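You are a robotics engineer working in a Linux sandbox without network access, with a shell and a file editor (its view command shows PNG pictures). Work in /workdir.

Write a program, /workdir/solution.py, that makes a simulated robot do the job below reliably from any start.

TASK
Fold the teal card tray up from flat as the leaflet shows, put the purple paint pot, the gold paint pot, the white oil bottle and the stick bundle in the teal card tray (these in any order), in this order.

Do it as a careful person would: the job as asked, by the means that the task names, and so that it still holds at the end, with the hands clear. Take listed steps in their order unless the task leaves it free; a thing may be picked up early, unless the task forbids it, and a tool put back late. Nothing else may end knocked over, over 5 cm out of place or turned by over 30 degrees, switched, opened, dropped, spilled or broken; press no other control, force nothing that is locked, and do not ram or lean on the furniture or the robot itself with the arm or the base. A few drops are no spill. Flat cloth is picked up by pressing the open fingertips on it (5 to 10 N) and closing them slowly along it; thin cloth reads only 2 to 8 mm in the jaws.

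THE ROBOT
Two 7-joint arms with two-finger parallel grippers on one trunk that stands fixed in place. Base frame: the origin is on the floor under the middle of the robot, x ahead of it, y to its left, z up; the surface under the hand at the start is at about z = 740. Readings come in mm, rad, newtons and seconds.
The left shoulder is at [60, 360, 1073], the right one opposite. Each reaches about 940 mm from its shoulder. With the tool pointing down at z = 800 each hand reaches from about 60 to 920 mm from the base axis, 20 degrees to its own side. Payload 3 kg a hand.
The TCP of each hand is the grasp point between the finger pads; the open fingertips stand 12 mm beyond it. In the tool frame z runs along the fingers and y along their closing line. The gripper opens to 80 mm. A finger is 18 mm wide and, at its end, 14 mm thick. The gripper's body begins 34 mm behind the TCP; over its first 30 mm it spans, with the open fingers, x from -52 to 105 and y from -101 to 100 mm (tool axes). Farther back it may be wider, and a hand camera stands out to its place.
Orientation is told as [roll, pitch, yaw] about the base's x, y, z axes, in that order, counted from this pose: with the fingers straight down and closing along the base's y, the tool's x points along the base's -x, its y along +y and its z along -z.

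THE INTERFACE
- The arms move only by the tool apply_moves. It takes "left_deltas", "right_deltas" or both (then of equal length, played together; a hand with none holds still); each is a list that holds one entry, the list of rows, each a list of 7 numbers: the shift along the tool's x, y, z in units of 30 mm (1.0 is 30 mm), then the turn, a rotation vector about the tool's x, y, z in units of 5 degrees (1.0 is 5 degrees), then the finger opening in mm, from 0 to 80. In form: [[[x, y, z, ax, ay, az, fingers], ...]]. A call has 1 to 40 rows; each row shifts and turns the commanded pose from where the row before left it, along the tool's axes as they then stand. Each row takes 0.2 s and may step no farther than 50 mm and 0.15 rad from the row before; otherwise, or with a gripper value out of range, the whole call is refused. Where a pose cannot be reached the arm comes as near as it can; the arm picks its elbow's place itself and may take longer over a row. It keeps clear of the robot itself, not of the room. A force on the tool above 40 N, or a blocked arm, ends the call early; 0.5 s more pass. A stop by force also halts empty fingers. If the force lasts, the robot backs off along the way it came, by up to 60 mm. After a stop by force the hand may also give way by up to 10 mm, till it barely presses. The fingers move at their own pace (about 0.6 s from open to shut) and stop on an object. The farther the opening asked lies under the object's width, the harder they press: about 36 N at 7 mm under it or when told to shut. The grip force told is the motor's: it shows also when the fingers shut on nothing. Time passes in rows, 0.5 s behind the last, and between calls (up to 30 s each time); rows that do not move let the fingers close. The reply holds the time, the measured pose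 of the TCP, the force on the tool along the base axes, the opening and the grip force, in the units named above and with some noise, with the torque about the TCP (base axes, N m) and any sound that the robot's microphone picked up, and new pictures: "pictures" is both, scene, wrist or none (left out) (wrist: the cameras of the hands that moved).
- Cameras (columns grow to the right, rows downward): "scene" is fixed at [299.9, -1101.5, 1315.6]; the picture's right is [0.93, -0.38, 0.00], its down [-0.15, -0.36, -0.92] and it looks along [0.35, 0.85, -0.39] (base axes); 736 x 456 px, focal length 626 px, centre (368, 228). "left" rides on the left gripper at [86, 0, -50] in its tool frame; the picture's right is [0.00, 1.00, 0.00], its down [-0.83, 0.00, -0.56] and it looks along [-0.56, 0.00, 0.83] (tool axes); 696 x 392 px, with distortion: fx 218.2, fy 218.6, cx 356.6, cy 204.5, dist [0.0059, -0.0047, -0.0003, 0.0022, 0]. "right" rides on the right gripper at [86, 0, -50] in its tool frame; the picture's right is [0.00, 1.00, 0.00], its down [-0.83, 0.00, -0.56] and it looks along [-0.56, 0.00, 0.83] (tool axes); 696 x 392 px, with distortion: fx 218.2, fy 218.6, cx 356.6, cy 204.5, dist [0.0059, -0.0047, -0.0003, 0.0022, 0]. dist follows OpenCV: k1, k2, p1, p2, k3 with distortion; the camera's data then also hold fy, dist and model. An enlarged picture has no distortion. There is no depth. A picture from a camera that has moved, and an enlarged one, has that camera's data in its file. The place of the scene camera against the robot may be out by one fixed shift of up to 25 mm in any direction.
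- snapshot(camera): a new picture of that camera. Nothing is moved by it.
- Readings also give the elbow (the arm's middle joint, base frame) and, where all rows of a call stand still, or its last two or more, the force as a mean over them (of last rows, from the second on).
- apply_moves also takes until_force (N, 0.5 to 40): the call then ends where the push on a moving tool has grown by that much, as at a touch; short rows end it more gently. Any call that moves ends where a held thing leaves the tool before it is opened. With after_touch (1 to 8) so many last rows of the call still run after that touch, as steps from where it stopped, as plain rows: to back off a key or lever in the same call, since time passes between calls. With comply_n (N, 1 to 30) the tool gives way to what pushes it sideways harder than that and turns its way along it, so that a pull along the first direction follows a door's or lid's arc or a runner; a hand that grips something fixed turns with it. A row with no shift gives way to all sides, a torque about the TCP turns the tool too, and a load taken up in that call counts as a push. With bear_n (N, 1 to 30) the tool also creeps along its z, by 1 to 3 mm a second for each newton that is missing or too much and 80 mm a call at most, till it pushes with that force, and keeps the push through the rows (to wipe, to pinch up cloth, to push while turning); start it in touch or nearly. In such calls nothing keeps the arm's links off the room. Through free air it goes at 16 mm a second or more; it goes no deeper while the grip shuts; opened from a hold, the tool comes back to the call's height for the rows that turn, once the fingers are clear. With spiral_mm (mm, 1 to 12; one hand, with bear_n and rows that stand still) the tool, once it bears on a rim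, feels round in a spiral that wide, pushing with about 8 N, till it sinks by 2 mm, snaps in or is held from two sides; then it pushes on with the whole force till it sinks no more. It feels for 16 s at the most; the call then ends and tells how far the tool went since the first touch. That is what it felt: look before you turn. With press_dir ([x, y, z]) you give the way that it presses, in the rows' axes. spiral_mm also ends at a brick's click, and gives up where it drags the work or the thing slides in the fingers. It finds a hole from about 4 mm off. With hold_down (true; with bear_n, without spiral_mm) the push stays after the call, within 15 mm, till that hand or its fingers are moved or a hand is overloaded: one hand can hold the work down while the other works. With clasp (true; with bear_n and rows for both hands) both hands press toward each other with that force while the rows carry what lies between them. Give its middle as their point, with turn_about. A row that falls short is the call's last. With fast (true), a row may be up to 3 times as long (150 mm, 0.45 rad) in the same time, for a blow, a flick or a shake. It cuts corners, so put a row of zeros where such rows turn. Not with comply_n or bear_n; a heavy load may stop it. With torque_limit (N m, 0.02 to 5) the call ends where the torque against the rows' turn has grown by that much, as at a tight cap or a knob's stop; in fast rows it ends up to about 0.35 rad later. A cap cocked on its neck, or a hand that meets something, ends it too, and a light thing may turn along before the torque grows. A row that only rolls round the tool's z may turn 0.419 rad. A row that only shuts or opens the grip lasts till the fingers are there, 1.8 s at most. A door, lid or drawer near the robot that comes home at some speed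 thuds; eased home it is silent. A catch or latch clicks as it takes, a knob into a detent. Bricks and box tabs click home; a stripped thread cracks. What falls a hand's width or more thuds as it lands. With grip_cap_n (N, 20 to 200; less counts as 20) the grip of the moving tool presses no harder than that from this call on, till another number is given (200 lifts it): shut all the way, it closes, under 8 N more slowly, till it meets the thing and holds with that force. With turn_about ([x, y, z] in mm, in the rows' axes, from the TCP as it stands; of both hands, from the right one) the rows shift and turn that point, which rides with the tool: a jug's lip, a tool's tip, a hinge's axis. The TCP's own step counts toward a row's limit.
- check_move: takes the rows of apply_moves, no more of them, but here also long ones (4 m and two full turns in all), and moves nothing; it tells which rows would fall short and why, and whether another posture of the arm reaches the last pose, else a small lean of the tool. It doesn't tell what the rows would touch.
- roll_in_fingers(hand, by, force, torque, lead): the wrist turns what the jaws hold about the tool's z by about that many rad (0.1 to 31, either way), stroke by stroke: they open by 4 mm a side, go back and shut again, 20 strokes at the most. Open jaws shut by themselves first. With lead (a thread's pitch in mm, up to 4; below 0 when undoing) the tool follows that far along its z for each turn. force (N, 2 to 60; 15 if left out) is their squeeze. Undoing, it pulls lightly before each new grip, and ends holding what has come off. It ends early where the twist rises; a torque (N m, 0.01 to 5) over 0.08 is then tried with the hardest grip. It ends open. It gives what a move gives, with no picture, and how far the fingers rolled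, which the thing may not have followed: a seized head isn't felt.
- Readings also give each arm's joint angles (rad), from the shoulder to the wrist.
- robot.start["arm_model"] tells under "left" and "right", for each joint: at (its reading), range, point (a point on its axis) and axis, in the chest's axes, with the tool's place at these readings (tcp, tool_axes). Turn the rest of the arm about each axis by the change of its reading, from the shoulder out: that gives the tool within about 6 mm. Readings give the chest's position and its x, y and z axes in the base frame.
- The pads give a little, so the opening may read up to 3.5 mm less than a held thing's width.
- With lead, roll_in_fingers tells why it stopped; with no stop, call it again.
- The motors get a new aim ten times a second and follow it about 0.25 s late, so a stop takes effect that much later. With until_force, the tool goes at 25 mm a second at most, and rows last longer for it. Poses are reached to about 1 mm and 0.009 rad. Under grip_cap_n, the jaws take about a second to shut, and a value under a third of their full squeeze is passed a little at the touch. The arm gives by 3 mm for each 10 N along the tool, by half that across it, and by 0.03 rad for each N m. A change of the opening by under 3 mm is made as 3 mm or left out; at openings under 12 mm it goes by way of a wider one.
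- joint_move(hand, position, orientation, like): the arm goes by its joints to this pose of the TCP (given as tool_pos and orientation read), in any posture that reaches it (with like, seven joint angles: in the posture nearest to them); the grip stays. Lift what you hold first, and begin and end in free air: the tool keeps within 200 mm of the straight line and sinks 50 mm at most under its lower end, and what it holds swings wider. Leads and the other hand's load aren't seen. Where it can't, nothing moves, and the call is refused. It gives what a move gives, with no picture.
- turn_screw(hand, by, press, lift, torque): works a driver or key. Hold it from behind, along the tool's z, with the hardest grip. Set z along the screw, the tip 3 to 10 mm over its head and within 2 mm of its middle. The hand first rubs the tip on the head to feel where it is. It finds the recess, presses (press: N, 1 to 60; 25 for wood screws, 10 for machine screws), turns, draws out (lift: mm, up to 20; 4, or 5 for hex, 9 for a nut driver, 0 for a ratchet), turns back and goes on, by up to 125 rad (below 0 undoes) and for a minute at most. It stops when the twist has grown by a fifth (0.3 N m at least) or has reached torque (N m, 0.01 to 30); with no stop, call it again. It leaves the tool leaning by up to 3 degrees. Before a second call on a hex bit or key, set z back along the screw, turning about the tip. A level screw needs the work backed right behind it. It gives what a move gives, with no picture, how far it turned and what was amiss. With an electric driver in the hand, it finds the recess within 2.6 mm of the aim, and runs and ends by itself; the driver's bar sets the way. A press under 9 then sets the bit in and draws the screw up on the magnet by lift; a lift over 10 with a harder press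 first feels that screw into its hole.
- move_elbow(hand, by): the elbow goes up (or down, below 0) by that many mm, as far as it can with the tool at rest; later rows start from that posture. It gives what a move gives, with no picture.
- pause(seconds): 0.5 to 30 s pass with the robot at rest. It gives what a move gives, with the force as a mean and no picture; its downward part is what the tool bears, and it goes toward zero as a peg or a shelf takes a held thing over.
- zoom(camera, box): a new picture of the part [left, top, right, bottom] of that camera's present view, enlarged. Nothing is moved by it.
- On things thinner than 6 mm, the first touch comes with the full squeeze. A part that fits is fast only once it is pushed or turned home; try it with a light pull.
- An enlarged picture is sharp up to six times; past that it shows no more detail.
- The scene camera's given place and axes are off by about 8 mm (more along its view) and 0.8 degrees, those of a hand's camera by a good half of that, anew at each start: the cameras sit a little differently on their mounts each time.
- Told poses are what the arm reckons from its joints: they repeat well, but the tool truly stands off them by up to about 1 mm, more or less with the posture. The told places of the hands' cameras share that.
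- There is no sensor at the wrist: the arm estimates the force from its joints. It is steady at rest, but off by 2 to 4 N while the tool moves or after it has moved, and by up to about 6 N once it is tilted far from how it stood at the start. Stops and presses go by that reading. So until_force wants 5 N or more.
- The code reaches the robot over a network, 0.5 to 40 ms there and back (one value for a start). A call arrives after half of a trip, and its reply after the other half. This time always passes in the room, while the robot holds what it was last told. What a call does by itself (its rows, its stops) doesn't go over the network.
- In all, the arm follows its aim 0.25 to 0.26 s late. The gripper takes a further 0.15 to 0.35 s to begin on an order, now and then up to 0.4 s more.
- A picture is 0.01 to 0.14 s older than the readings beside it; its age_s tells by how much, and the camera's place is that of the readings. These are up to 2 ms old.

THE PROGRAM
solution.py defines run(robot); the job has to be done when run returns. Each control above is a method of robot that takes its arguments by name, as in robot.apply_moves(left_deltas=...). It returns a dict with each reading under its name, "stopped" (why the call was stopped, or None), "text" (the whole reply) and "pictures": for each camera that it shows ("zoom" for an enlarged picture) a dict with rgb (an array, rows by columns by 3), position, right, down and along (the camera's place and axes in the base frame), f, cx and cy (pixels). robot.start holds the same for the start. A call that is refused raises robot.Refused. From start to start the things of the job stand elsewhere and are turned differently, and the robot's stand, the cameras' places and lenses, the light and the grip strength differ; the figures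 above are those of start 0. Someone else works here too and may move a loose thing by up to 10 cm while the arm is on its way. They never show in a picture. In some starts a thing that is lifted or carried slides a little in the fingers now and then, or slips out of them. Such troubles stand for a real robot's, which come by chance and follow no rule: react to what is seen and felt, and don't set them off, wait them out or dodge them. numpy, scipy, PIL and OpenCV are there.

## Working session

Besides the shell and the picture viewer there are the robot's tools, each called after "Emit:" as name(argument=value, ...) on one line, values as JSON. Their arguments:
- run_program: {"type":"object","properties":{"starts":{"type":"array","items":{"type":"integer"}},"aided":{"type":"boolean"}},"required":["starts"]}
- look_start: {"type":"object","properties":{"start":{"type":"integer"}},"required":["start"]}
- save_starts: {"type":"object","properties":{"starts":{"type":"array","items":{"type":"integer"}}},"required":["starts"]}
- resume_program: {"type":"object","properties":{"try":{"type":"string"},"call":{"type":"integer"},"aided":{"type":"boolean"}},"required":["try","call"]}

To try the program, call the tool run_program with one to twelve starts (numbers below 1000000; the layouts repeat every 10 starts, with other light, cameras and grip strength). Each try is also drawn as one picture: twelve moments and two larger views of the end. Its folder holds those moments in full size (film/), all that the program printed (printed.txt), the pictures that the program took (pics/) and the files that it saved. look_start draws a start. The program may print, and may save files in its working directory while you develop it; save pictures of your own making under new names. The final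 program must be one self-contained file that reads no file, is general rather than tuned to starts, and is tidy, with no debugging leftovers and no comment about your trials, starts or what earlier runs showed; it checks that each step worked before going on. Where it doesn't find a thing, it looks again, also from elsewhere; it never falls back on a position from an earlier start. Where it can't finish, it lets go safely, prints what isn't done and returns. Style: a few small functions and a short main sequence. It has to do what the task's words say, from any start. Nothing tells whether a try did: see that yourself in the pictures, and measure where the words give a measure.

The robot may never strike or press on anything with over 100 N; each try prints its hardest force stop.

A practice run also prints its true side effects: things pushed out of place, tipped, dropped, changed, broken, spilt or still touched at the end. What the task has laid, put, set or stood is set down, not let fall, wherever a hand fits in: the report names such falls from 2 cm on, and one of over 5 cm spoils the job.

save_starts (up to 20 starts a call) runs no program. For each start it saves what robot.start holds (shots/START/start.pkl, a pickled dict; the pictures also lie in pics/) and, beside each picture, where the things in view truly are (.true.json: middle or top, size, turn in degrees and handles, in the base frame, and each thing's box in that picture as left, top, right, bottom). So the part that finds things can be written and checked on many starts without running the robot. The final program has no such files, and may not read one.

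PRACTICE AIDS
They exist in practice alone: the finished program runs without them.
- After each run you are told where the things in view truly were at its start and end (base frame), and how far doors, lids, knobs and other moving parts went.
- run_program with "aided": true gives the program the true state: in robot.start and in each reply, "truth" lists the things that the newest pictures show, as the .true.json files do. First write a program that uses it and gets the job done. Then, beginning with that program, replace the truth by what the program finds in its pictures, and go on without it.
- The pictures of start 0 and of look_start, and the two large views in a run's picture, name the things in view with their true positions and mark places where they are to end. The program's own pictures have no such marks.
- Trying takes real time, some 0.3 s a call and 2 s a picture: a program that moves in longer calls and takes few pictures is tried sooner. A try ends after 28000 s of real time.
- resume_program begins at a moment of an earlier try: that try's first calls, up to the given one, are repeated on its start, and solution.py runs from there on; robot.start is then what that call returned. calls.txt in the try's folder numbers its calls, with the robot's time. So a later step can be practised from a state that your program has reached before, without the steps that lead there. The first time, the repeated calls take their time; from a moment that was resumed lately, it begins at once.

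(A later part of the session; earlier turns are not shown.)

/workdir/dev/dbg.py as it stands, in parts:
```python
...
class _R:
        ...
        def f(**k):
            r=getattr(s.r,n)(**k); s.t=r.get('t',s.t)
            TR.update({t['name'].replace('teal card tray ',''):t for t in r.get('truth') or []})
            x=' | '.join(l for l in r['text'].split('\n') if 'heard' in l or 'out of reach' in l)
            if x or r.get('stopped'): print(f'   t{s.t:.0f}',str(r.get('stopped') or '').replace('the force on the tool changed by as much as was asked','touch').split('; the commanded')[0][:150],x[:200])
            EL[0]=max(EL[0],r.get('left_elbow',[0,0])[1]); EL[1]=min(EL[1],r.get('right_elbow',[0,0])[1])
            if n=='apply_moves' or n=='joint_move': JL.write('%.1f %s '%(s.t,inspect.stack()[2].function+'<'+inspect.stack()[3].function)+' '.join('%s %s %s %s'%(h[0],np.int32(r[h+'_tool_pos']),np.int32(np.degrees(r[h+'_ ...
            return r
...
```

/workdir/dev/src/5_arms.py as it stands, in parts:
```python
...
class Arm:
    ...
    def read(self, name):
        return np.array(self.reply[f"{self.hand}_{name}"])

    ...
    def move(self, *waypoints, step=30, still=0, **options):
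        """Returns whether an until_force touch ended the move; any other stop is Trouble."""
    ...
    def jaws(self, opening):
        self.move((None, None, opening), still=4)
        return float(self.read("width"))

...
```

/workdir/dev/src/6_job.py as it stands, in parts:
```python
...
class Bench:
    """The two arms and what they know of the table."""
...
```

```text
truly, at the start (base frame, mm): teal card tray middle [738.0, -124.0, 741.0], turned -90.0 degrees; purple paint pot middle [834.0, 317.0, 771.0], turned 90.0 degrees; teal card tray inside top [742.0, -124.0, 743.0], turned -90.0 degrees; gold paint pot middle [724.0, 317.0, 771.0], turned 90.0 degrees; white oil bottle middle [666.0, -402.0, 781.0], turned -89.0 degrees; stick bundle middle [801.0, -400.0, 759.0], turned 1.0 degrees; teal card tray right front ear middle [653.0, -246.0, 741.0], turned to 0.0 degrees (shut 90.0, open 0.0); teal card tray left front ear middle [651.0, -2.0, 741.0], turned to 0.0 degrees (shut 90.0, open 0.0); teal card tray right inner wall middle [740.0, -308.0, 741.0], turned to 0.0 degrees (shut 90.0, open 0.0); teal card tray right wall top middle [740.0, -278.0, 741.0], turned to 0.0 degrees (shut 90.0, open 0.0); sundries board middle [751.0, -401.0, 744.0], turned -89.0 degrees; teal card tray right outer wall middle [739.0, -249.0, 741.0], turned to 0.0 degrees (shut 90.0, open 0.0); teal card tray left inner wall middle [737.0, 61.0, 741.0], turned to 0.0 degrees (shut 90.0, open 0.0); teal card tray front wall middle [650.0, -124.0, 741.0], turned to 0.0 degrees (shut 90.0, open 0.0); teal card tray left wall top middle [737.0, 31.0, 741.0], turned to 0.0 degrees (shut 90.0, open 0.0); teal card tray left outer wall middle [737.0, 1.0, 741.0], turned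 to 0.0 degrees (shut 90.0, open 0.0)
truly, at the end (base frame, mm): teal card tray middle [643.0, -38.0, 741.0], turned 90.0 degrees; purple paint pot middle [613.0, -74.0, 765.0], turned 90.0 degrees; teal card tray inside top [639.0, -38.0, 743.0], turned 90.0 degrees; gold paint pot middle [612.0, 0.0, 765.0], turned 90.0 degrees; white oil bottle middle [682.0, -38.0, 775.0], turned -89.0 degrees; stick bundle middle [651.0, -41.0, 753.0], turned 91.0 degrees; pot board middle [784.0, 317.0, 744.0], turned 90.0 degrees; sundries board middle [751.0, -401.0, 744.0], turned -89.0 degrees; teal card tray left wall top middle [644.0, -133.0, 794.0], turned to 94.0 degrees (shut 90.0, open 0.0); teal card tray left front ear middle [678.0, -133.0, 767.0], turned to 89.5 degrees (shut 90.0, open 0.0); teal card tray left outer wall middle [644.0, -136.0, 768.0], turned to 89.5 degrees (shut 90.0, open 0.0); teal card tray left inner wall middle [644.0, -129.0, 768.0], turned to 85.2 degrees (shut 90.0, open 0.0); teal card tray right wall top middle [643.0, 58.0, 794.0], turned to 92.6 degrees (shut 90.0, open 0.0); teal card tray right front ear middle [677.0, 58.0, 767.0], turned to 89.5 degrees (shut 90.0, open 0.0); teal card tray right outer wall middle [643.0, 61.0, 768.0], turned to 89.5 degrees (shut 90.0, open 0.0); teal card tray front wall middle [705.0, -37.0, 768.0], turned to 90.0 degrees (shut 90.0, open 0.0)
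truly, parts that move: teal card tray right front ear turns from 90 (shut) to 0 (open) degrees: 0 at the start, -8.9 to 154.2 on the way, 89.5 at the end; teal card tray left front ear turns from 90 (shut) to 0 (open) degrees: 0 at the start, -8.9 to 156.4 on the way, 89.5 at the end; teal card tray right inner wall turns from 90 (shut) to 0 (open) degrees: 0 at the start, 0 to 109.6 on the way, 86.6 at the end; teal card tray right wall top turns from 90 (shut) to 0 (open) degrees: 0 at the start, 0 to 98.8 on the way, 92.6 at the end; teal card tray right outer wall turns from 90 (shut) to 0 (open) degrees: 0 at the start, 0 to 90.6 on the way, 89.5 at the end; teal card tray left inner wall turns from 90 (shut) to 0 (open) degrees: 0 at the start, 0 to 110.8 on the way, 85.2 at the end; teal card tray front wall turns from 90 (shut) to 0 (open) degrees: 0 at the start, 0 to 138.8 on the way, 90 at the end; teal card tray left wall top turns from 90 (shut) to 0 (open) degrees: 0 at the start, 0 to 99.3 on the way, 94 at the end

start 2109: the program ran to its end; ended at 840 s after 427 calls; force stops 0; side effects: none; picture: runs/037_start2109/film.png
truly, at the start (base frame, mm): teal card tray middle [736.0, -86.0, 741.0], turned 102.0 degrees; purple paint pot middle [710.0, 320.0, 771.0], turned -41.0 degrees; teal card tray inside top [732.0, -86.0, 743.0], turned 102.0 degrees; gold paint pot middle [782.0, 403.0, 771.0], turned -41.0 degrees; white oil bottle middle [672.0, -367.0, 781.0], turned -97.0 degrees; stick bundle middle [806.0, -384.0, 759.0], turned -7.0 degrees; teal card tray right inner wall middle [698.0, 95.0, 741.0], turned to 0.0 degrees (shut 90.0, open 0.0); teal card tray right wall top middle [704.0, 66.0, 741.0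], turned to 0.0 degrees (shut 90.0, open 0.0); teal card tray right back ear middle [626.0, 16.0, 741.0], turned to 0.0 degrees (shut 90.0, open 0.0); teal card tray right outer wall middle [710.0, 37.0, 741.0], turned to 0.0 degrees (shut 90.0, open 0.0); teal card tray right front ear middle [796.0, 52.0, 741.0], turned to 0.0 degrees (shut 90.0, open 0.0); pot board middle [743.0, 358.0, 744.0], turned -41.0 degrees; teal card tray left back ear middle [676.0, -223.0, 741.0], turned to 0.0 degrees (shut 90.0, open 0.0); teal card tray back wall middle [650.0, -104.0, 741.0], turned to 0.0 degrees (shut 90.0, open 0.0); teal card tray left outer wall middle [761.0, -208.0, 741.0], turned to 0.0 degrees (shut 90.0, open 0.0); teal card tray front wall middle [822.0, -68.0, 741.0], turned to 0.0 degrees (shut 90.0, open 0.0)
truly, at the end (base frame, mm): teal card tray middle [643.0, -45.0, 741.0], turned -90.0 degrees; purple paint pot middle [614.0, -82.0, 765.0], turned -40.0 degrees; teal card tray inside top [647.0, -45.0, 743.0], turned -90.0 degrees; gold paint pot middle [612.0, -8.0, 765.0], turned -41.0 degrees; white oil bottle middle [681.0, -44.0, 775.0], turned -96.0 degrees; stick bundle middle [651.0, -46.0, 753.0], turned 91.0 degrees; pot board middle [743.0, 358.0, 744.0], turned -41.0 degrees; sundries board middle [756.0, -378.0, 744.0], turned -97.0 degrees; teal card tray right wall top middle [644.0, -140.0, 794.0], turned to 93.8 degrees (shut 90.0, open 0.0); teal card tray right outer wall middle [644.0, -143.0, 768.0], turned to 89.5 degrees (shut 90.0, open 0.0); teal card tray right inner wall middle [643.0, -136.0, 768.0], turned to 85.4 degrees (shut 90.0, open 0.0); teal card tray left wall top middle [642.0, 51.0, 794.0], turned to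 92.5 degrees (shut 90.0, open 0.0); teal card tray back wall middle [704.0, -44.0, 768.0], turned to 90.0 degrees (shut 90.0, open 0.0); teal card tray left back ear middle [677.0, 51.0, 767.0], turned to 89.5 degrees (shut 90.0, open 0.0); teal card tray left outer wall middle [642.0, 54.0, 768.0], turned to 89.5 degrees (shut 90.0, open 0.0); teal card tray left inner wall middle [642.0, 47.0, 768.0], turned to 86.7 degrees (shut 90.0, open 0.0)
truly, parts that move: teal card tray right inner wall turns from 90 (shut) to 0 (open) degrees: 0 at the start, 0 to 109.9 on the way, 85.4 at the end; teal card tray right wall top turns from 90 (shut) to 0 (open) degrees: 0 at the start, 0 to 98.7 on the way, 93.8 at the end; teal card tray right back ear turns from 90 (shut) to 0 (open) degrees: 0 at the start, -8.6 to 156.2 on the way, 89.5 at the end; teal card tray right outer wall turns from 90 (shut) to 0 (open) degrees: 0 at the start, 0 to 90.6 on the way, 89.5 at the end; teal card tray right front ear turns from 90 (shut) to 0 (open) degrees: 0 at the start, -9 to 154.7 on the way, 89.5 at the end; teal card tray left back ear turns from 90 (shut) to 0 (open) degrees: 0 at the start, -8.6 to 154.9 on the way, 89.5 at the end; teal card tray back wall turns from 90 (shut) to 0 (open) degrees: 0 at the start, 0 to 138.7 on the way, 90 at the end; teal card tray left outer wall turns from 90 (shut) to 0 (open) degrees: 0 at the start, 0 to 90.7 on the way, 89.5 at the end

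start 223: the program ran to its end; ended at 875 s after 530 calls; force stops 0; side effects: none; picture: runs/037_start223/film.png
truly, at the start (base frame, mm): teal card tray middle [766.0, 4.0, 741.0], turned -89.0 degrees; purple paint pot middle [684.0, 316.0, 771.0], turned -106.0 degrees; teal card tray inside top [770.0, 4.0, 743.0], turned -89.0 degrees; gold paint pot middle [790.0, 285.0, 771.0], turned -106.0 degrees; white oil bottle middle [666.0, -372.0, 781.0], turned -82.0 degrees; stick bundle middle [800.0, -353.0, 759.0], turned 8.0 degrees; pot board middle [732.0, 302.0, 744.0], turned -106.0 degrees; teal card tray left front ear middle [676.0, 124.0, 741.0], turned to 0.0 degrees (shut 90.0, open 0.0); teal card tray left inner wall middle [762.0, 188.0, 741.0], turned to 0.0 degrees (shut 90.0, open 0.0); teal card tray left wall top middle [762.0, 159.0, 741.0], turned to 0.0 degrees (shut 90.0, open 0.0); teal card tray left outer wall middle [763.0, 129.0, 741.0], turned to 0.0 degrees (shut 90.0, open 0.0); teal card tray right front ear middle [682.0, -120.0, 741.0], turned to 0.0 degrees (shut 90.0, open 0.0); teal card tray left back ear middle [850.0, 128.0, 741.0], turned to 0.0 degrees (shut 90.0, open 0.0); teal card tray front wall middle [678.0, 2.0, 741.0], turned to 0.0 degrees (shut 90.0, open 0.0); sundries board middle [750.0, -360.0, 744.0], turned -82.0 degrees
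truly, at the end (base frame, mm): teal card tray middle [643.0, -33.0, 741.0], turned 90.0 degrees; purple paint pot middle [613.0, -71.0, 765.0], turned -106.0 degrees; teal card tray inside top [639.0, -33.0, 743.0], turned 90.0 degrees; gold paint pot middle [612.0, 3.0, 765.0], turned -106.0 degrees; stick bundle middle [650.0, -33.0, 753.0], turned 90.0 degrees; sundries board middle [750.0, -360.0, 744.0], turned -82.0 degrees; pot board middle [732.0, 302.0, 744.0], turned -106.0 degrees; teal card tray left wall top middle [643.0, -128.0, 794.0], turned to 93.5 degrees (shut 90.0, open 0.0); teal card tray left outer wall middle [643.0, -131.0, 768.0], turned to 89.5 degrees (shut 90.0, open 0.0); teal card tray right wall top middle [643.0, 62.0, 794.0], turned to 93.2 degrees (shut 90.0, open 0.0); teal card tray right outer wall middle [643.0, 66.0, 768.0], turned to 89.5 degrees (shut 90.0, open 0.0); clean stir stick middle [1004.0, -561.0, 839.0], turned 171.0 degrees; kit tray leaflet middle [1070.0, -154.0, 873.0], turned -84.0 degrees; teal card tray right inner wall middle [643.0, 58.0, 768.0], turned to 86.0 degrees (shut 90.0, open 0.0); teal card tray front wall middle [704.0, -33.0, 768.0], turned to 90.1 degrees (shut 90.0, open 0.0); clean stir stick middle [977.0, -593.0, 839.0], turned -69.0 degrees
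truly, parts that move: teal card tray left front ear turns from 90 (shut) to 0 (open) degrees: 0 at the start, -8.6 to 154.8 on the way, 89.5 at the end; teal card tray left inner wall turns from 90 (shut) to 0 (open) degrees: 0 at the start, 0 to 109.2 on the way, 85.7 at the end; teal card tray left wall top turns from 90 (shut) to 0 (open) degrees: 0 at the start, 0 to 99 on the way, 93.5 at the end; teal card tray left outer wall turns from 90 (shut) to 0 (open) degrees: 0 at the start, 0 to 90.6 on the way, 89.5 at the end; teal card tray right front ear turns from 90 (shut) to 0 (open) degrees: 0 at the start, -8.6 to 156.7 on the way, 89.5 at the end; teal card tray left back ear turns from 90 (shut) to 0 (open) degrees: 0 at the start, -8.2 to 157.6 on the way, 89.5 at the end; teal card tray front wall turns from 90 (shut) to 0 (open) degrees: 0 at the start, 0 to 138.7 on the way, 90.1 at the end; teal card tray back wall turns from 90 (shut) to 0 (open) degrees: 0 at the start, 0 to 138.5 on the way, 90.5 at the end

start 2115: the program ran to its end; ended at 930 s after 491 calls; force stops 0; side effects: none; picture: runs/037_start2115/film.png
truly, at the start (base frame, mm): teal card tray middle [726.0, 32.0, 741.0], turned -106.0 degrees; purple paint pot middle [819.0, 296.0, 771.0], turned 75.0 degrees; teal card tray inside top [730.0, 31.0, 743.0], turned -106.0 degrees; gold paint pot middle [713.0, 325.0, 771.0], turned 75.0 degrees; white oil bottle middle [705.0, -398.0, 781.0], turned -76.0 degrees; stick bundle middle [836.0, -364.0, 759.0], turned 14.0 degrees; teal card tray left front ear middle [675.0, 173.0, 741.0], turned to 0.0 degrees (shut 90.0, open 0.0); pot board middle [771.0, 309.0, 744.0], turned 75.0 degrees; teal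 card tray left inner wall middle [775.0, 210.0, 741.0], turned to 0.0 degrees (shut 90.0, open 0.0); teal card tray left wall top middle [767.0, 182.0, 741.0], turned to 0.0 degrees (shut 90.0, open 0.0); teal card tray left outer wall middle [759.0, 153.0, 741.0], turned to 0.0 degrees (shut 90.0, open 0.0); teal card tray front wall middle [641.0, 56.0, 741.0], turned to 0.0 degrees (shut 90.0, open 0.0); teal card tray right front ear middle [610.0, -62.0, 741.0], turned to 0.0 degrees (shut 90.0, open 0.0); teal card tray right inner wall middle [677.0, -145.0, 741.0], turned to 0.0 degrees (shut 90.0, open 0.0); teal card tray right wall top middle [685.0, -117.0, 741.0], turned to 0.0 degrees (shut 90.0, open 0.0); teal card tray left back ear middle [842.0, 127.0, 741.0], turned to 0.0 degrees (shut 90.0, open 0.0)
truly, at the end (base frame, mm): teal card tray middle [645.0, -28.0, 741.0], turned 90.0 degrees; purple paint pot middle [615.0, -66.0, 765.0], turned 76.0 degrees; teal card tray inside top [641.0, -28.0, 743.0], turned 90.0 degrees; gold paint pot middle [614.0, 8.0, 765.0], turned 75.0 degrees; white oil bottle middle [683.0, -29.0, 775.0], turned -79.0 degrees; stick bundle middle [653.0, -30.0, 753.0], turned 90.0 degrees; pot board middle [771.0, 309.0, 744.0], turned 75.0 degrees; sundries board middle [787.0, -377.0, 744.0], turned -76.0 degrees; teal card tray left wall top middle [645.0, -124.0, 794.0], turned to 94.2 degrees (shut 90.0, open 0.0); teal card tray left outer wall middle [645.0, -127.0, 768.0], turned to 89.5 degrees (shut 90.0, open 0.0); teal card tray left inner wall middle [645.0, -120.0, 768.0], turned to 85.0 degrees (shut 90.0, open 0.0); teal card tray right wall top middle [644.0, 67.0, 794.0], turned to 94.5 degrees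 (shut 90.0, open 0.0); teal card tray right front ear middle [679.0, 67.0, 767.0], turned to 89.5 degrees (shut 90.0, open 0.0); teal card tray right outer wall middle [644.0, 70.0, 768.0], turned to 89.5 degrees (shut 90.0, open 0.0); teal card tray right inner wall middle [644.0, 63.0, 768.0], turned to 84.7 degrees (shut 90.0, open 0.0); teal card tray front wall middle [706.0, -28.0, 768.0], turned to 90.2 degrees (shut 90.0, open 0.0)
truly, parts that move: teal card tray left front ear turns from 90 (shut) to 0 (open) degrees: 0 at the start, -10.5 to 157.3 on the way, 89.5 at the end; teal card tray left inner wall turns from 90 (shut) to 0 (open) degrees: 0 at the start, 0 to 109.6 on the way, 85 at the end; teal card tray left wall top turns from 90 (shut) to 0 (open) degrees: 0 at the start, 0 to 99.6 on the way, 94.2 at the end; teal card tray left outer wall turns from 90 (shut) to 0 (open) degrees: 0 at the start, 0 to 90.6 on the way, 89.5 at the end; teal card tray front wall turns from 90 (shut) to 0 (open) degrees: 0 at the start, 0 to 139.5 on the way, 90.2 at the end; teal card tray right front ear turns from 90 (shut) to 0 (open) degrees: 0 at the start, -10.5 to 155.5 on the way, 89.5 at the end; teal card tray right inner wall turns from 90 (shut) to 0 (open) degrees: 0 at the start, 0 to 109.7 on the way, 84.7 at the end; teal card tray right wall top turns from 90 (shut) to 0 (open) degrees: 0 at the start, 0 to 99.4 on the way, 94.5 at the end
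```

```bash
cd /workdir/dev; ./sm | grep -v "click, click"
```

```text
== 037_start2010
== 037_start2021
   t464 stopped in row 29 (left hand): the held thing left the tool 
close an end wall: the left hand stopped: stopped in row 29 (left hand): the held thing left the tool; the commanded pose is now the measured one
   t505 stopped in row 29 (left hand): the held thing left the tool 
close an end wall: the left hand stopped: stopped in row 29 (left hand): the held thing left the tool; the commanded pose is now the measured one
   t563 stopped in row 5 (left hand): the force on the tool passed its limit at 51 N (the readings are from after the stop) 
close an end wall: the left hand stopped: stopped in row 5 (left hand): the force on the tool passed its limit at 51 N (the readings are from after the stop); the command
== 037_start2032
== 037_start2043
== 037_start2054
   t486 stopped in row 5 (left hand): the force on the tool passed its limit at 54 N (the readings are from after the stop) 
close an end wall: the left hand stopped: stopped in row 5 (left hand): the force on the tool passed its limit at 54 N (the readings are from after the stop); the command
   t741 stopped in row 3 (right hand): the force on the tool passed its limit at 40 N (the readings are from after the stop) 
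the left hand stopped: stopped in row 3 (right hand): the force on the tool passed its limit at 40 N (the readings are from after the stop); the commanded pose is now the
== 037_start2065
   t728 stopped in row 2 (right hand): the force on the tool passed its limit at 40 N (the readings are from after the stop) 
the left hand stopped: stopped in row 2 (right hand): the force on the tool passed its limit at 40 N (the readings are from after the stop); the commanded pose is now the
== 037_start2076
== 037_start2087
   t808 stopped in row 6 (right hand): the held thing left the tool 
white oil bottle: the right hand stopped: stopped in row 6 (right hand): the held thing left the tool; the commanded pose is now the measured one
== 037_start2098
   t723 stopped in row 3 (right hand): the force on the tool passed its limit at 40 N (the readings are from after the stop) 
the left hand stopped: stopped in row 3 (right hand): the force on the tool passed its limit at 40 N (the readings are from after the stop); the commanded pose is now the
== 037_start2109
== 037_start2115
purple paint pot: it is not in the fingers
   t851 stopped in row 4 (right hand): the held thing left the tool 
white oil bottle: the right hand stopped: stopped in row 4 (right hand): the held thing left the tool; the commanded pose is now the measured one
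== 037_start223
   t819 stopped in row 7 (right hand): the held thing left the tool 
white oil bottle: the right hand stopped: stopped in row 7 (right hand): the held thing left the tool; the commanded pose is now the measured one
Not done: still to be put in the tray: white oil bottle
```

```bash
cd /workdir/dev; ./pr 037_start2087 | tail -9; ./pr 037_start2115 | grep -A9 "close white" | head -24; ./pr 037_start223 | tail -10; echo; awk '$1>712 && $1<740' ../runs/037_start2065/joints.txt | cut -c1-120; ./pr 037_start2065 | grep -B3 -A2 "t728"
```

```text
   down 0.20000000000004547 [-1.4 -1.4  0.1] 45.4
t777 [646.2 -20.7  -0. ] 89 92 92 92 93 93 88 88 180 180 fit 0.001 err [ 1.2  0.3 -0. ]  true 90 90 90 90 90 90 90 90 179 179 el 362 -360
   seen [('stic', ([ 7.6, -1.7,  8.7]), 0.89), ('purp', ([-31.7, -37.7,   3.7]), 0.91), ('gold', ([-31.6,  36.7,   4. ]), 0.9), ('whit', ([ 686.5, -356.9,  747.6]), 0.75)]
   close white oil bottle (([ 686.3, -356.7,  749. ]), -2, 0.78) 0 0 0
   true [686.0, -358.0, 781.0] -81.0 0 [749.0, 813.0]
   t808 stopped in row 6 (right hand): the held thing left the tool 
white oil bottle: the right hand stopped: stopped in row 6 (right hand): the held thing left the tool; the commanded pose is now the measured one
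t818 [646.3 -20.7  -0.1] 89 92 92 92 93 93 88 88 180 180 fit 0.001 err [ 1.3  0.3 -0.1]  true -99 -99 90 90 90 90 90 90 179 179 el 363 -375
   seen [('stic', ([ 8.1, -1.4,  9. ]), 0.89), ('purp', ([-31.4, -37.7,   4.2]), 0.91), ('gold', ([-31.4,  36.5,   4.4]), 0.9), ('whit', ([-17.6,  72.3,   1.6]), 0.45)]
   close white oil bottle (([ 705.9, -397. ,  749. ]), 1, 0.79) 0 0 0
   true [705.0, -398.0, 781.0] -76.0 0 [749.0, 813.0]
   t851 stopped in row 4 (right hand): the held thing left the tool 
white oil bottle: the right hand stopped: stopped in row 4 (right hand): the held thing left the tool; the commanded pose is now the measured one
t862 [645.7 -28.3   0.5] 89 92 91 92 93 91 89 88 180 180 fit 0.001 err [ 0.7 -0.3  0.5]  true 90 -99 90 90 90 90 90 90 179 179 el 363 -391
   seen [('stic', ([ 6.5, -3.2,  9. ]), 0.89), ('purp', ([-30.5, -38.3,   5. ]), 0.91), ('gold', ([-31. ,  35.9,   5.4]), 0.89), ('whit', ([ 705.2, -370.7,  749. ]), 0.76)]
   close white oil bottle (([ 704.8, -370.3,  749. ]), 1, 0.78) 0 0 0
   true [704.0, -371.0, 781.0] -80.0 0 [749.0, 813.0]
   watch [643.9 -29.    0.8] 0.022 0.013 29.8
   t904 stopped in row 16 (right hand): touch 
   down 0.6000000000000227 [ 2.  -0.3  1. ] 29.8
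t916 [645.7 -28.2   0.5] 89 92 91 92 93 91 89 88 180 180 fit 0.001 err [ 0.7 -0.2  0.5]  true 90 90 90 90 90 90 90 90 179 179 el 363 -379
   seen [('stic', ([ 6.9, -3.2,  9. ]), 0.89), ('purp', ([-30.3, -38.3,   4.9]), 0.91), ('gold', ([-30.7,  35.8,   5.8]), 0.9), ('whit', ([38. , -0.6,  5.3]), 0.79)]
   seen [('stic', ([ 5.8, -2. ,  9. ]), 0.9), ('purp', ([-30.7, -39.6,   4.2]), 0.89), ('gold', ([-31.6,  35. ,   4.9]), 0.86), ('whit', ([ 666.7, -372.4,  749. ]), 0.76)]
   close white oil bottle (([ 666.3, -372.1,  749. ]), 4, 0.81) 0 0 0
   true [666.0, -372.0, 781.0] -82.0 0 [749.0, 813.0]
   t819 stopped in row 7 (right hand): the held thing left the tool 
white oil bottle: the right hand stopped: stopped in row 7 (right hand): the held thing left the tool; the commanded pose is now the measured one
t832 [643.4 -32.4   0.5] 90 91 91 90 91 92 88 89 180 180 fit 0.001 err [0.4 0.6 0.5]  true 90 90 90 90 90 90 90 90 179 179 el 363 -376
   seen [('stic', ([ 5.7, -3. ,  9. ]), 0.9), ('purp', ([-30.8, -40.3,   4. ]), 0.85), ('gold', ([-31.7,  34.5,   3.7]), 0.82)]
   seen [('stic', ([ 5.7, -3. ,  9. ]), 0.9), ('purp', ([-30.7, -39.6,   2.1]), 0.88), ('gold', ([-31.8,  35.6,   3.7]), 0.88)]
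   seen [('stic', ([ 6.5, -2.8,  9. ]), 0.92), ('purp', ([-30.7, -39.6,   2.1]), 0.88), ('gold', ([-31.8,  35.6,   3.7]), 0.88)]
Not done: still to be put in the tray: white oil bottle

712.2 rise<set_down l [613 -71 857] [28 41 10 89 -9 49 44] [ 290  215 1255]
713.1 set_down<put_in l [613 -71 857] [28 41 10 89 -9 49 44] [ 290  216 1254]
716.2 set_down<put_in l [613 -70 796] [ 29  48   9  88 -10  44  44] [ 305  203 1223]
719.8 set_down<put_in l [614 -71 779] [ 30  50   9  87 -10  42  44] [ 308  201 1212]
721.7 jaws<set_down l [613 -71 779] [ 30  50   9  87 -10  42  44] [ 308  201 1212]
724.3 shift<set_down l [613 -71 854] [29 42 10 89 -9 48 44] [ 289  214 1253]
726.1 swing<stand_by r [ 605 -222  955] [ -2  10  13 125  18  42  -1] [ 196 -346 1370]
726.8 rise<stand_by l [615 -64 872] [28 40 10 89 -8 51 44] [ 286  218 1260]
727.8 swing<stand_by l [612 -54 885] [27 37 11 92 -7 50 42] [ 281  227 1274]
729.0 stand_by<survey r [ 573 -218 1038] [ -2  -1  13 126  18  53   0] [ 131 -343 1390]
730.7 swing<stand_by r [ 574 -218 1039] [ -2  -1  13 126  18  53   0] [ 131 -343 1390]
733.2 stand_by<survey l [ 574  150 1040] [  8   0   9 123  18  51   8] [ 143  333 1388]
735.0 swing<stand_by l [ 574  151 1040] [  8   0   9 123  18  52   7] [ 144  333 1387]
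737.6 take_arm<take_stock l [599 350 969] [  0   6   0 127   0  47   1] [ 174  358 1379]
   watch [642.5 -33.    1.1] 0.008 0.002 45.9
   t720 stopped in row 15 (left hand): touch 
   down 0.2999999999999545 [ 0.  -0.3  1. ] 45.9
   t728 stopped in row 2 (right hand): the force on the tool passed its limit at 40 N (the readings are from after the stop) 
the left hand stopped: stopped in row 2 (right hand): the force on the tool passed its limit at 40 N (the readings are from after the stop); the commanded pose is now the measured one; looking again
t735 [644.3 -33.2   0.9] 89 92 91 90 90 92 89 89 180 180 fit 0.000 err [ 1.3 -0.2  0.9]  true 90 90 90 90 90 90 90 90 179 179 el 362 -362
```

View /workdir/runs/037_start223/film.png

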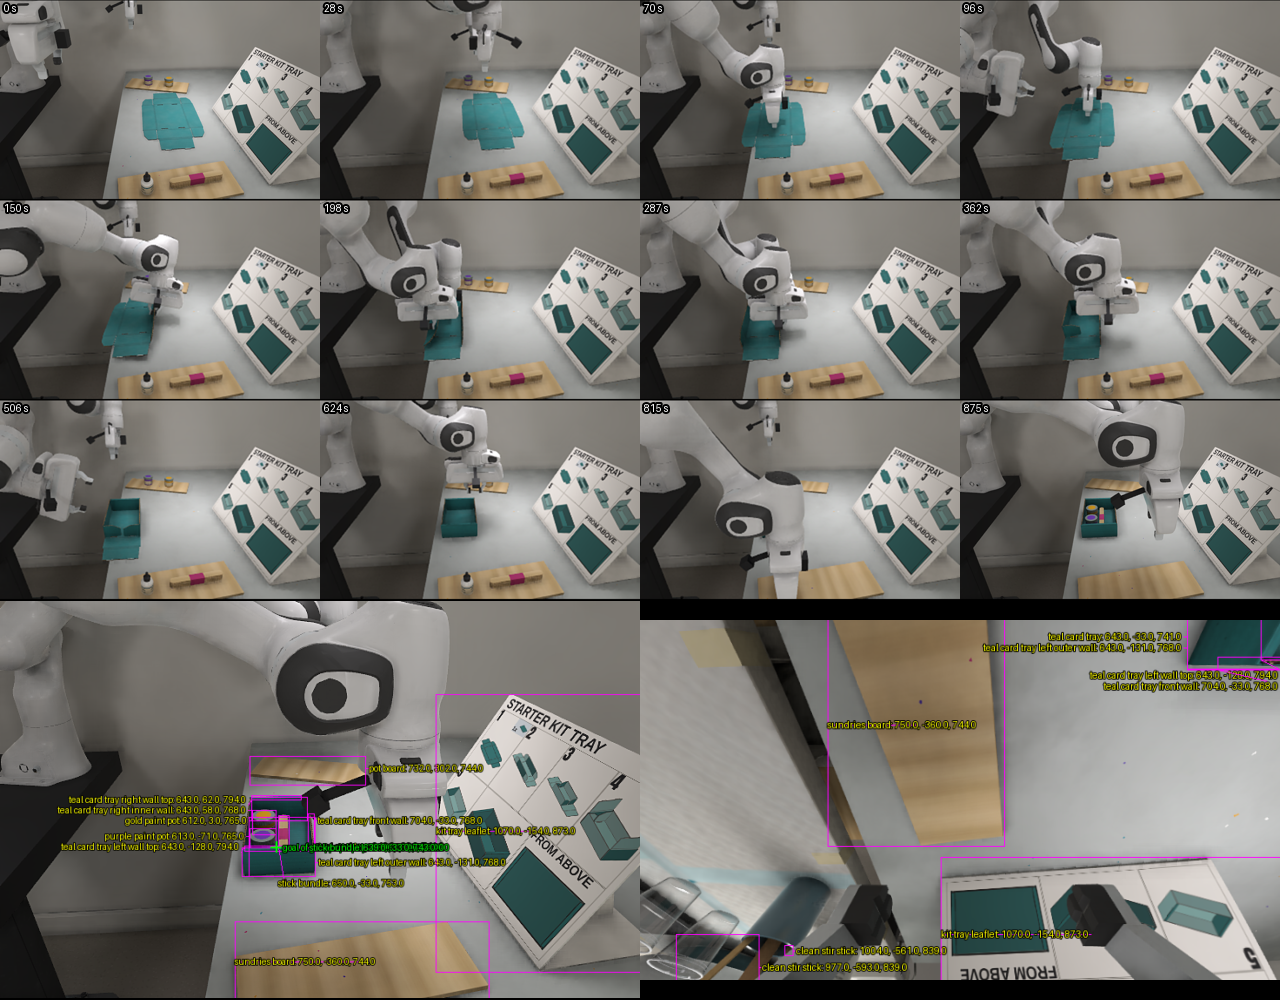

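```bash
cd /workdir/runs; for a in "2087 803 812" "2115 846 856" "223 813 824"; do set -- $a; awk -v a=$2 -v b=$3 '$1>a && $1<b' 037_start$1/joints.txt | cut -c1-75; echo; done; ls 037_start223/film; ls 037_start2087/pics | tail -14 | tr '\n' ' '; grep -n "t997\|t1156" -B0 030_start1008/printed.txt; awk '($1>990 && $1<1000) || ($1>1149 && $1<1158)' 030_start1008/joints.txt 2>/dev/null | cut -c1-75
```

```text
804.1 jaws<put_in r [ 686 -356  784] [ -4  38   5 108  -6  33   4] [ 321 -3
806.1 put_in<load_tray r [ 686 -356  857] [ -5  30   6 110  -4  40   3] [ 2
807.9 put_in<load_tray r [ 685 -246  857] [  3  31   7 107  -6  41  14] [ 2
809.4 jaws<put_in r [ 685 -246  857] [  3  31   7 107  -6  41  14] [ 294 -3
811.3 jaws<withdraw r [ 685 -246  857] [  3  31   7 107  -6  41  14] [ 294 

847.3 jaws<put_in r [ 704 -397  785] [ -8  41   4 103  -5  35   0] [ 328 -3
849.3 put_in<load_tray r [ 705 -397  858] [ -8  32   5 105  -4  42   0] [ 2
850.6 put_in<load_tray r [ 701 -336  858] [ -3  32   6 106  -4  41   5] [ 2
852.1 jaws<put_in r [ 701 -336  858] [ -3  32   6 106  -4  41   5] [ 297 -3
854.0 jaws<withdraw r [ 701 -336  858] [ -3  32   6 106  -4  41   5] [ 297 
855.6 shift<withdraw r [ 701 -336  908] [ -4  27   6 105  -4  47   4] [ 277

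814.9 put_in<load_tray r [ 666 -372  785] [ -4  35   3 113  -4  30   1] [ 3
816.8 jaws<put_in r [ 666 -372  785] [ -4  35   3 113  -4  30   1] [ 311 -3
818.8 put_in<load_tray r [ 665 -373  858] [ -5  26   4 115  -3  37   1] [ 2
820.4 jaws<put_in r [ 665 -372  858] [ -5  26   4 115  -3  37   1] [ 276 -3
822.3 jaws<withdraw r [ 665 -372  858] [ -5  26   4 115  -3  37   1] [ 276 
823.8 shift<withdraw r [ 664 -372  908] [ -5  21   4 114  -2  43   0] [ 251

00_0s.png
01_28s.png
02_70s.png
03_96s.png
04_150s.png
05_198s.png
06_287s.png
07_362s.png
08_506s.png
09_624s.png
10_815s.png
11_875s.png
458_right.json 458_right.png 461_right.json 461_right.png 463_right.json 463_right.png 465_right.json 465_right.png 467_right.json 467_right.png 469_left.json 469_left.png 471_left.json 471_left.png 71:   t997 stopped in row 9 (left hand): the held thing left the tool heard: thud
--
91:   t1156 stopped in row 7 (left hand): the held thing left the tool heard: thud
```

```bash
cd /workdir/runs; cat 03[2367]_*/printed.txt | grep "   down" | sed 's/\[.*\]//' | awk '{printf "%.1f/%.0f ", $2, $3}'; echo; python3 - <<'E'
from PIL import Image
import glob
fs=sorted(glob.glob('/workdir/runs/037_start2087/pics/*right.png'))
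print([f[-13:] for f in fs[-8:]])
a=Image.open('/workdir/runs/037_start2087/film/'+sorted(__import__('os').listdir('/workdir/runs/037_start2087/film'))[0]); print(a.size)
ims=[Image.open(f) for f in (fs[-7],fs[-6],fs[-3],fs[-1])]
W=Image.new('RGB',(1392,784))
for i,m in enumerate(ims): W.paste(m,(696*(i%2),392*(i//2)))
W.save('/workdir/pics/a.png')
E
```

```text
-1.0/17 0.6/46 0.2/46 1.8/29 0.2/16 0.3/46 -0.1/46 0.3/29 -1.0/17 0.1/46 -1.3/46 0.7/29 0.0/16 0.5/46 0.7/46 0.4/29 -0.8/17 0.5/46 -1.4/46 0.7/29 2.2/17 0.0/46 0.1/46 0.7/29 -1.0/17 0.4/46 -0.1/46 -0.3/29 0.8/17 -0.4/45 0.5/45 0.7/29 -0.6/16 -0.1/46 0.6/46 0.5/29 -0.6/16 0.5/46 1.4/46 1.4/29 0.5/17 0.5/46 -0.1/46 0.5/29 -2.9/17 0.1/46 -0.5/46 -0.6/29 -1.9/17 0.6/46 -0.3/46 -0.2/30 0.6/16 0.2/46 0.7/46 0.1/29 -1.4/17 0.3/46 0.7/46 0.2/29 1.2/17 0.5/46 0.8/46 -0.7/29 -0.7/17 -0.1/45 0.2/45 -0.1/17 -0.3/46 0.0/46 0.4/30 1.7/17 0.1/46 0.9/46 0.6/30 -0.3/17 0.2/46 -0.1/46 0.6/30 -0.8/17 0.0/46 0.4/46 
['434_right.png', '441_right.png', '443_right.png', '458_right.png', '461_right.png', '463_right.png', '465_right.png', '467_right.png']
(640, 400)
```

View /workdir/pics/a.png

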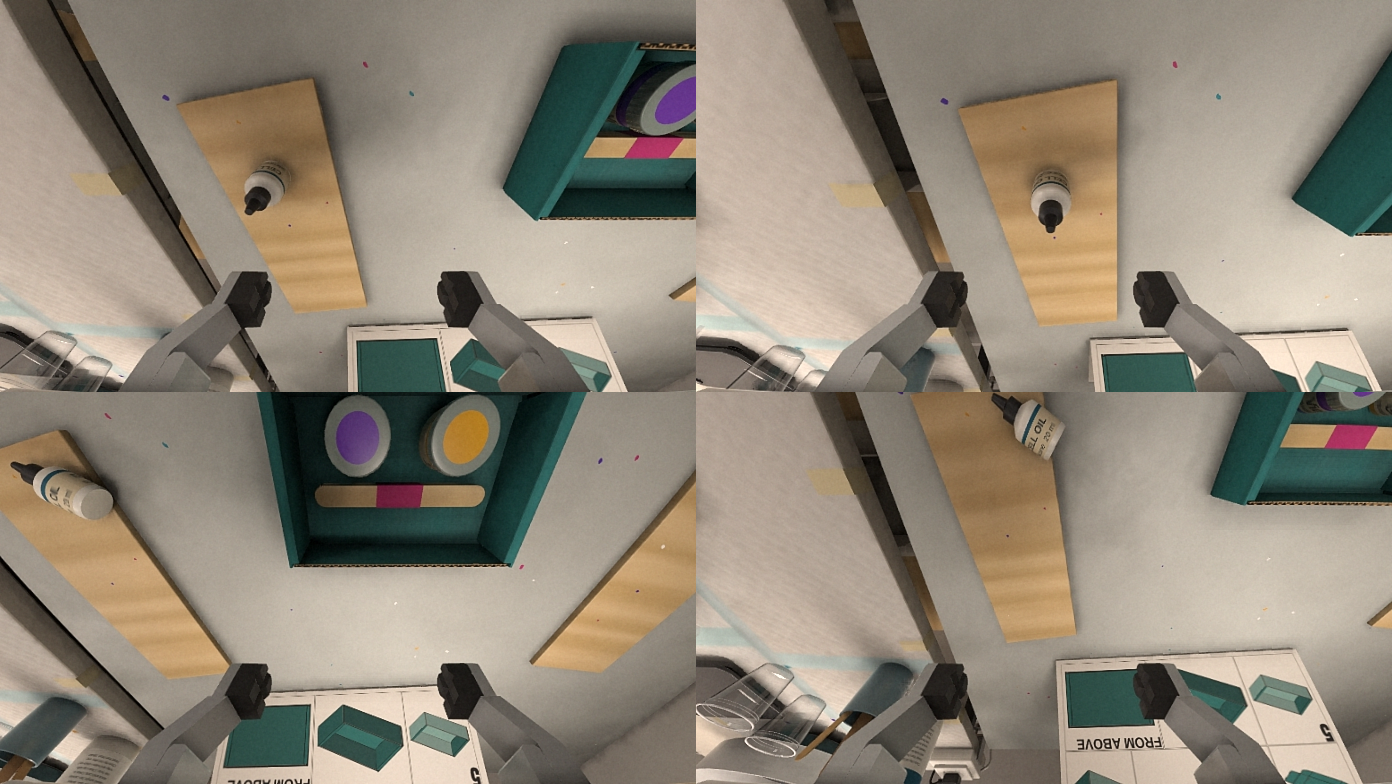

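```bash
cd /workdir; dev/pr 030_start1008 | grep -v "^t[0-9]\|seen" | sed -n '4,30p' | cut -c1-140; awk '$2>800 && $2<822' runs/037_start223/calls.txt | tr '\n' ';'; awk '$2>838 && $2<852' runs/037_start2115/calls.txt | tr '\n' ';';  awk '$2>796 && $2<809' runs/037_start2087/calls.txt | tr '\n' ';'; python3 - <<'E'
from PIL import Image
a=Image.open('/workdir/runs/037_start223/film/09_624s.png'); print(a.size)
a=a.crop((260,320,340,400)).resize((640,640),Image.LANCZOS)
b=Image.open('/workdir/runs/037_start2087/pics/463_right.png').crop((0,40,130,170)).resize((640,640),Image.LANCZOS)
W=Image.new('RGB',(1280,640)); W.paste(a,(0,0)); W.paste(b,(640,0)); W.resize((960,480)).save('/workdir/pics/a.png')
E
```

```text
   t462  left hand out of reach, approached as far as the arm can: row 2 (row 2: the arm would meet the other arm; short by 13.0 mm and 0.0 
   t504  heard: click, click
   t602  heard: click, click
   close stick bundle (([ 801.4, -400.1,  745. ]), 1, 0.92) 0 -5 0
   true [801.0, -400.0, 759.0] 1.0 0 [749.0, 770.0]
   watch [644.6 -49.9   0.1  93.5  92.6] 16.8
   t686 stopped in row 16 (right hand): touch 
   down -2.2999999999999545 [-0.2 -0.5 -0.3] 16.8
   close purple paint pot (([836.9, 318.2, 747.3]), -76, 0.92) 0 0 0
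   true [834.0, 317.0, 771.0] 90.0 0 [749.0, 793.0]
   watch [675.8 -45.6   0.2  66.8  93.7] 45.9
   t741 stopped in row 4 (left hand): touch 
   down 18.899999999999977 [0.3 0.4 0.6] 45.9
   t745 stopped in row 15 (left hand): the held thing left the tool heard: thud
purple paint pot: the left hand stopped: stopped in row 15 (left hand): the held thing left the tool; the commanded pose is now the measured
   close purple paint pot (([754.8, 156.5, 740. ]), -5, 0.92) 0 0 0
   true [753.0, 156.0, 762.0] 90.0 0 [740.0, 784.0]
   watch [648.7 -39.5  -0.3  91.2  98.7] 45.9
   t799 stopped in row 15 (left hand): touch 
   down 0.10000000000002274 [1.1 0.9 0.2] 45.9
   close gold paint pot (([727. , 318.3, 747.1]), -2, 0.92) 0 0 0
   true [724.0, 317.0, 771.0] 90.0 0 [749.0, 793.0]
   t836 stopped in row 7 (left hand): the held thing left the tool 
   t840 stopped in row 12 (left hand): touch 
   down 22.327498649017116 [-0.1  0.8  0.5] 0.0
gold paint pot: something is in its place
   close gold paint pot (([728.6, 304.2, 747.7]), 8, 0.92) 0 0 0
449 800.2 s apply_moves;450 800.3 s snapshot;451 802.8 s apply_moves;452 802.8 s snapshot;453 802.9 s snapshot;454 802.9 s snapshot;455 804.3 s apply_moves;456 804.3 s snapshot;457 804.4 s snapshot;458 804.4 s snapshot;459 806.4 s apply_moves;460 807.9 s apply_moves;461 808.0 s snapshot;462 809.3 s apply_moves;463 809.4 s snapshot;464 810.6 s apply_moves;465 814.9 s apply_moves;466 816.8 s apply_moves;467 818.8 s apply_moves;468 820.4 s apply_moves;423 838.3 s apply_moves;424 838.3 s snapshot;425 839.6 s apply_moves;426 839.7 s snapshot;427 840.9 s apply_moves;428 845.2 s apply_moves;429 847.3 s apply_moves;430 849.3 s apply_moves;431 850.6 s apply_moves;392 796.6 s apply_moves;393 796.6 s snapshot;394 797.9 s apply_moves;395 802.2 s apply_moves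;396 804.1 s apply_moves;397 806.1 s apply_moves;398 807.9 s apply_moves;(640, 400)
```

View /workdir/pics/a.png

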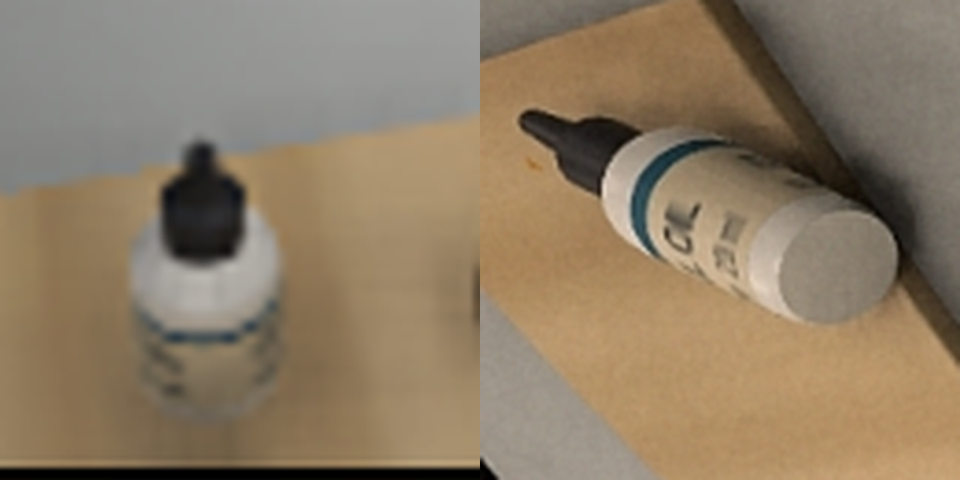

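```bash
cd /workdir/dev; cat > p2.py <<'E'
GRIP=36
def run(robot):
    np.set_printoptions(precision=1,suppress=True,linewidth=200)
    b=Bench(robot); arm=b.arms['right']; arm.opening=56.
    def show(tag):
        r=robot.snapshot(camera='scene'); r2=robot.snapshot(camera='right')
        t=[(t['centre'],t['tilt']) for t in r['truth']+r2['truth'] if 'bottle' in t['name']]
        print(tag,'%.1f'%r['t'],arm.read('tool_pos'),arm.read('width'),arm.read('gripper_force'),t[:1])
    p=np.array([666,-372,749.+GRIP]); arm.move((p,),step=5,still=1,until_force=10); arm.jaws(0); show('grip')
    try:
        arm.move((np.r_[p[:2],858-36+GRIP],),step=12); show('up')
        arm.move((np.r_[681,-33,858-36+GRIP],),step=20,still=1); show('over')
    except Trouble as e: print(e); show('slip')
    for i in range(5): robot.pause(seconds=.5); show('after')
    print("\n"*2600)
E
./mk2 p2.py
```

```text
(no output)
```

Emit:
resume_program(try="runs/037_start223", call=464, aided=true)

```text
start 223: the program crashed; ended at 818 s after 4 calls; force stops 0; side effects: sk oil is still touched; picture: runs/038_start223/film.png
truly, at the start (base frame, mm): teal card tray middle [766.0, 4.0, 741.0], turned -89.0 degrees; purple paint pot middle [684.0, 316.0, 771.0], turned -106.0 degrees; teal card tray inside top [770.0, 4.0, 743.0], turned -89.0 degrees; gold paint pot middle [790.0, 285.0, 771.0], turned -106.0 degrees; white oil bottle middle [666.0, -372.0, 781.0], turned -82.0 degrees; stick bundle middle [800.0, -353.0, 759.0], turned 8.0 degrees; pot board middle [732.0, 302.0, 744.0], turned -106.0 degrees; teal card tray left front ear middle [676.0, 124.0, 741.0], turned to 0.0 degrees (shut 90.0, open 0.0); teal card tray left inner wall middle [762.0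, 188.0, 741.0], turned to 0.0 degrees (shut 90.0, open 0.0); teal card tray left wall top middle [762.0, 159.0, 741.0], turned to 0.0 degrees (shut 90.0, open 0.0); teal card tray left outer wall middle [763.0, 129.0, 741.0], turned to 0.0 degrees (shut 90.0, open 0.0); teal card tray right front ear middle [682.0, -120.0, 741.0], turned to 0.0 degrees (shut 90.0, open 0.0); teal card tray left back ear middle [850.0, 128.0, 741.0], turned to 0.0 degrees (shut 90.0, open 0.0); teal card tray front wall middle [678.0, 2.0, 741.0], turned to 0.0 degrees (shut 90.0, open 0.0); sundries board middle [750.0, -360.0, 744.0], turned -82.0 degrees
truly, at the end (base frame, mm): teal card tray middle [643.0, -33.0, 741.0], turned 90.0 degrees; purple paint pot middle [613.0, -71.0, 765.0], turned -106.0 degrees; teal card tray inside top [639.0, -33.0, 743.0], turned 90.0 degrees; gold paint pot middle [612.0, 3.0, 765.0], turned -106.0 degrees; white oil bottle middle [666.0, -372.0, 781.0], turned -82.0 degrees; stick bundle middle [650.0, -33.0, 753.0], turned 90.0 degrees; sundries board middle [750.0, -360.0, 744.0], turned -82.0 degrees; teal card tray left outer wall middle [643.0, -131.0, 768.0], turned to 89.5 degrees (shut 90.0, open 0.0); teal card tray left wall top middle [643.0, -128.0, 794.0], turned to 93.5 degrees (shut 90.0, open 0.0); teal card tray left front ear middle [678.0, -128.0, 767.0], turned to 89.5 degrees (shut 90.0, open 0.0); teal card tray left inner wall middle [643.0, -124.0, 768.0], turned to 85.7 degrees (shut 90.0, open 0.0); teal card tray left back ear middle [609.0, -128.0, 767.0], turned to 89.5 degrees (shut 90.0, open 0.0); pot board middle [732.0, 302.0, 744.0], turned -106.0 degrees; teal card tray right wall top middle [643.0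, 62.0, 794.0], turned to 93.2 degrees (shut 90.0, open 0.0); teal card tray front wall middle [704.0, -33.0, 768.0], turned to 90.1 degrees (shut 90.0, open 0.0); teal card tray back wall middle [582.0, -33.0, 768.0], turned to 90.5 degrees (shut 90.0, open 0.0)
truly, parts that move: teal card tray left front ear turns from 90 (shut) to 0 (open) degrees: 0 at the start, -8.6 to 154.8 on the way, 89.5 at the end; teal card tray left inner wall turns from 90 (shut) to 0 (open) degrees: 0 at the start, 0 to 109.2 on the way, 85.7 at the end; teal card tray left wall top turns from 90 (shut) to 0 (open) degrees: 0 at the start, 0 to 99 on the way, 93.5 at the end; teal card tray left outer wall turns from 90 (shut) to 0 (open) degrees: 0 at the start, 0 to 90.6 on the way, 89.5 at the end; teal card tray right front ear turns from 90 (shut) to 0 (open) degrees: 0 at the start, -8.6 to 156.7 on the way, 89.5 at the end; teal card tray left back ear turns from 90 (shut) to 0 (open) degrees: 0 at the start, -8.2 to 157.6 on the way, 89.5 at the end; teal card tray front wall turns from 90 (shut) to 0 (open) degrees: 0 at the start, 0 to 138.7 on the way, 90.1 at the end; teal card tray back wall turns from 90 (shut) to 0 (open) degrees: 0 at the start, 0 to 138.5 on the way, 90.5 at the end
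Traceback (most recent call last):
  File "solution.py", line 1023, in run
    p=np.array([666,-372,749.+GRIP]); arm.move((p,),step=5,still=1,until_force=10); arm.jaws(0); show('grip')
                                                                                                 ~~~~^^^^^^^^
  File "solution.py", line 1021, in show
    t=[(t['centre'],t['tilt']) for t in r['truth']+r2['truth'] if 'bottle' in t['name']]
                    ~^^^^^^^^
KeyError: 'tilt'
```

```bash
cd /workdir/dev; ./pr
```

```text
Traceback (most recent call last):
  File "solution.py", line 1023, in run
    p=np.([666,-372,749.+GRIP]); arm.move((p,),step=5,still=1,until_force=10); arm.jaws(0); show('grip')
                                                                                                 ~~~~^^^^^^^^
  File "solution.py", line 1021, in show
    t=[(t['centre'],t['tilt']) for t in r['truth']+r2['truth'] if 'bottle' in t['name']]
                    ~^^^^^^^^
KeyError: 'tilt'
```

```bash
cd /workdir/dev; sed -i "s/(t\['centre'\],t\['tilt'\])/(t['centre'],t.get('tilt'),t.get('size'))/" p2.py; ./mk2 p2.py
```

```text
(no output)
```

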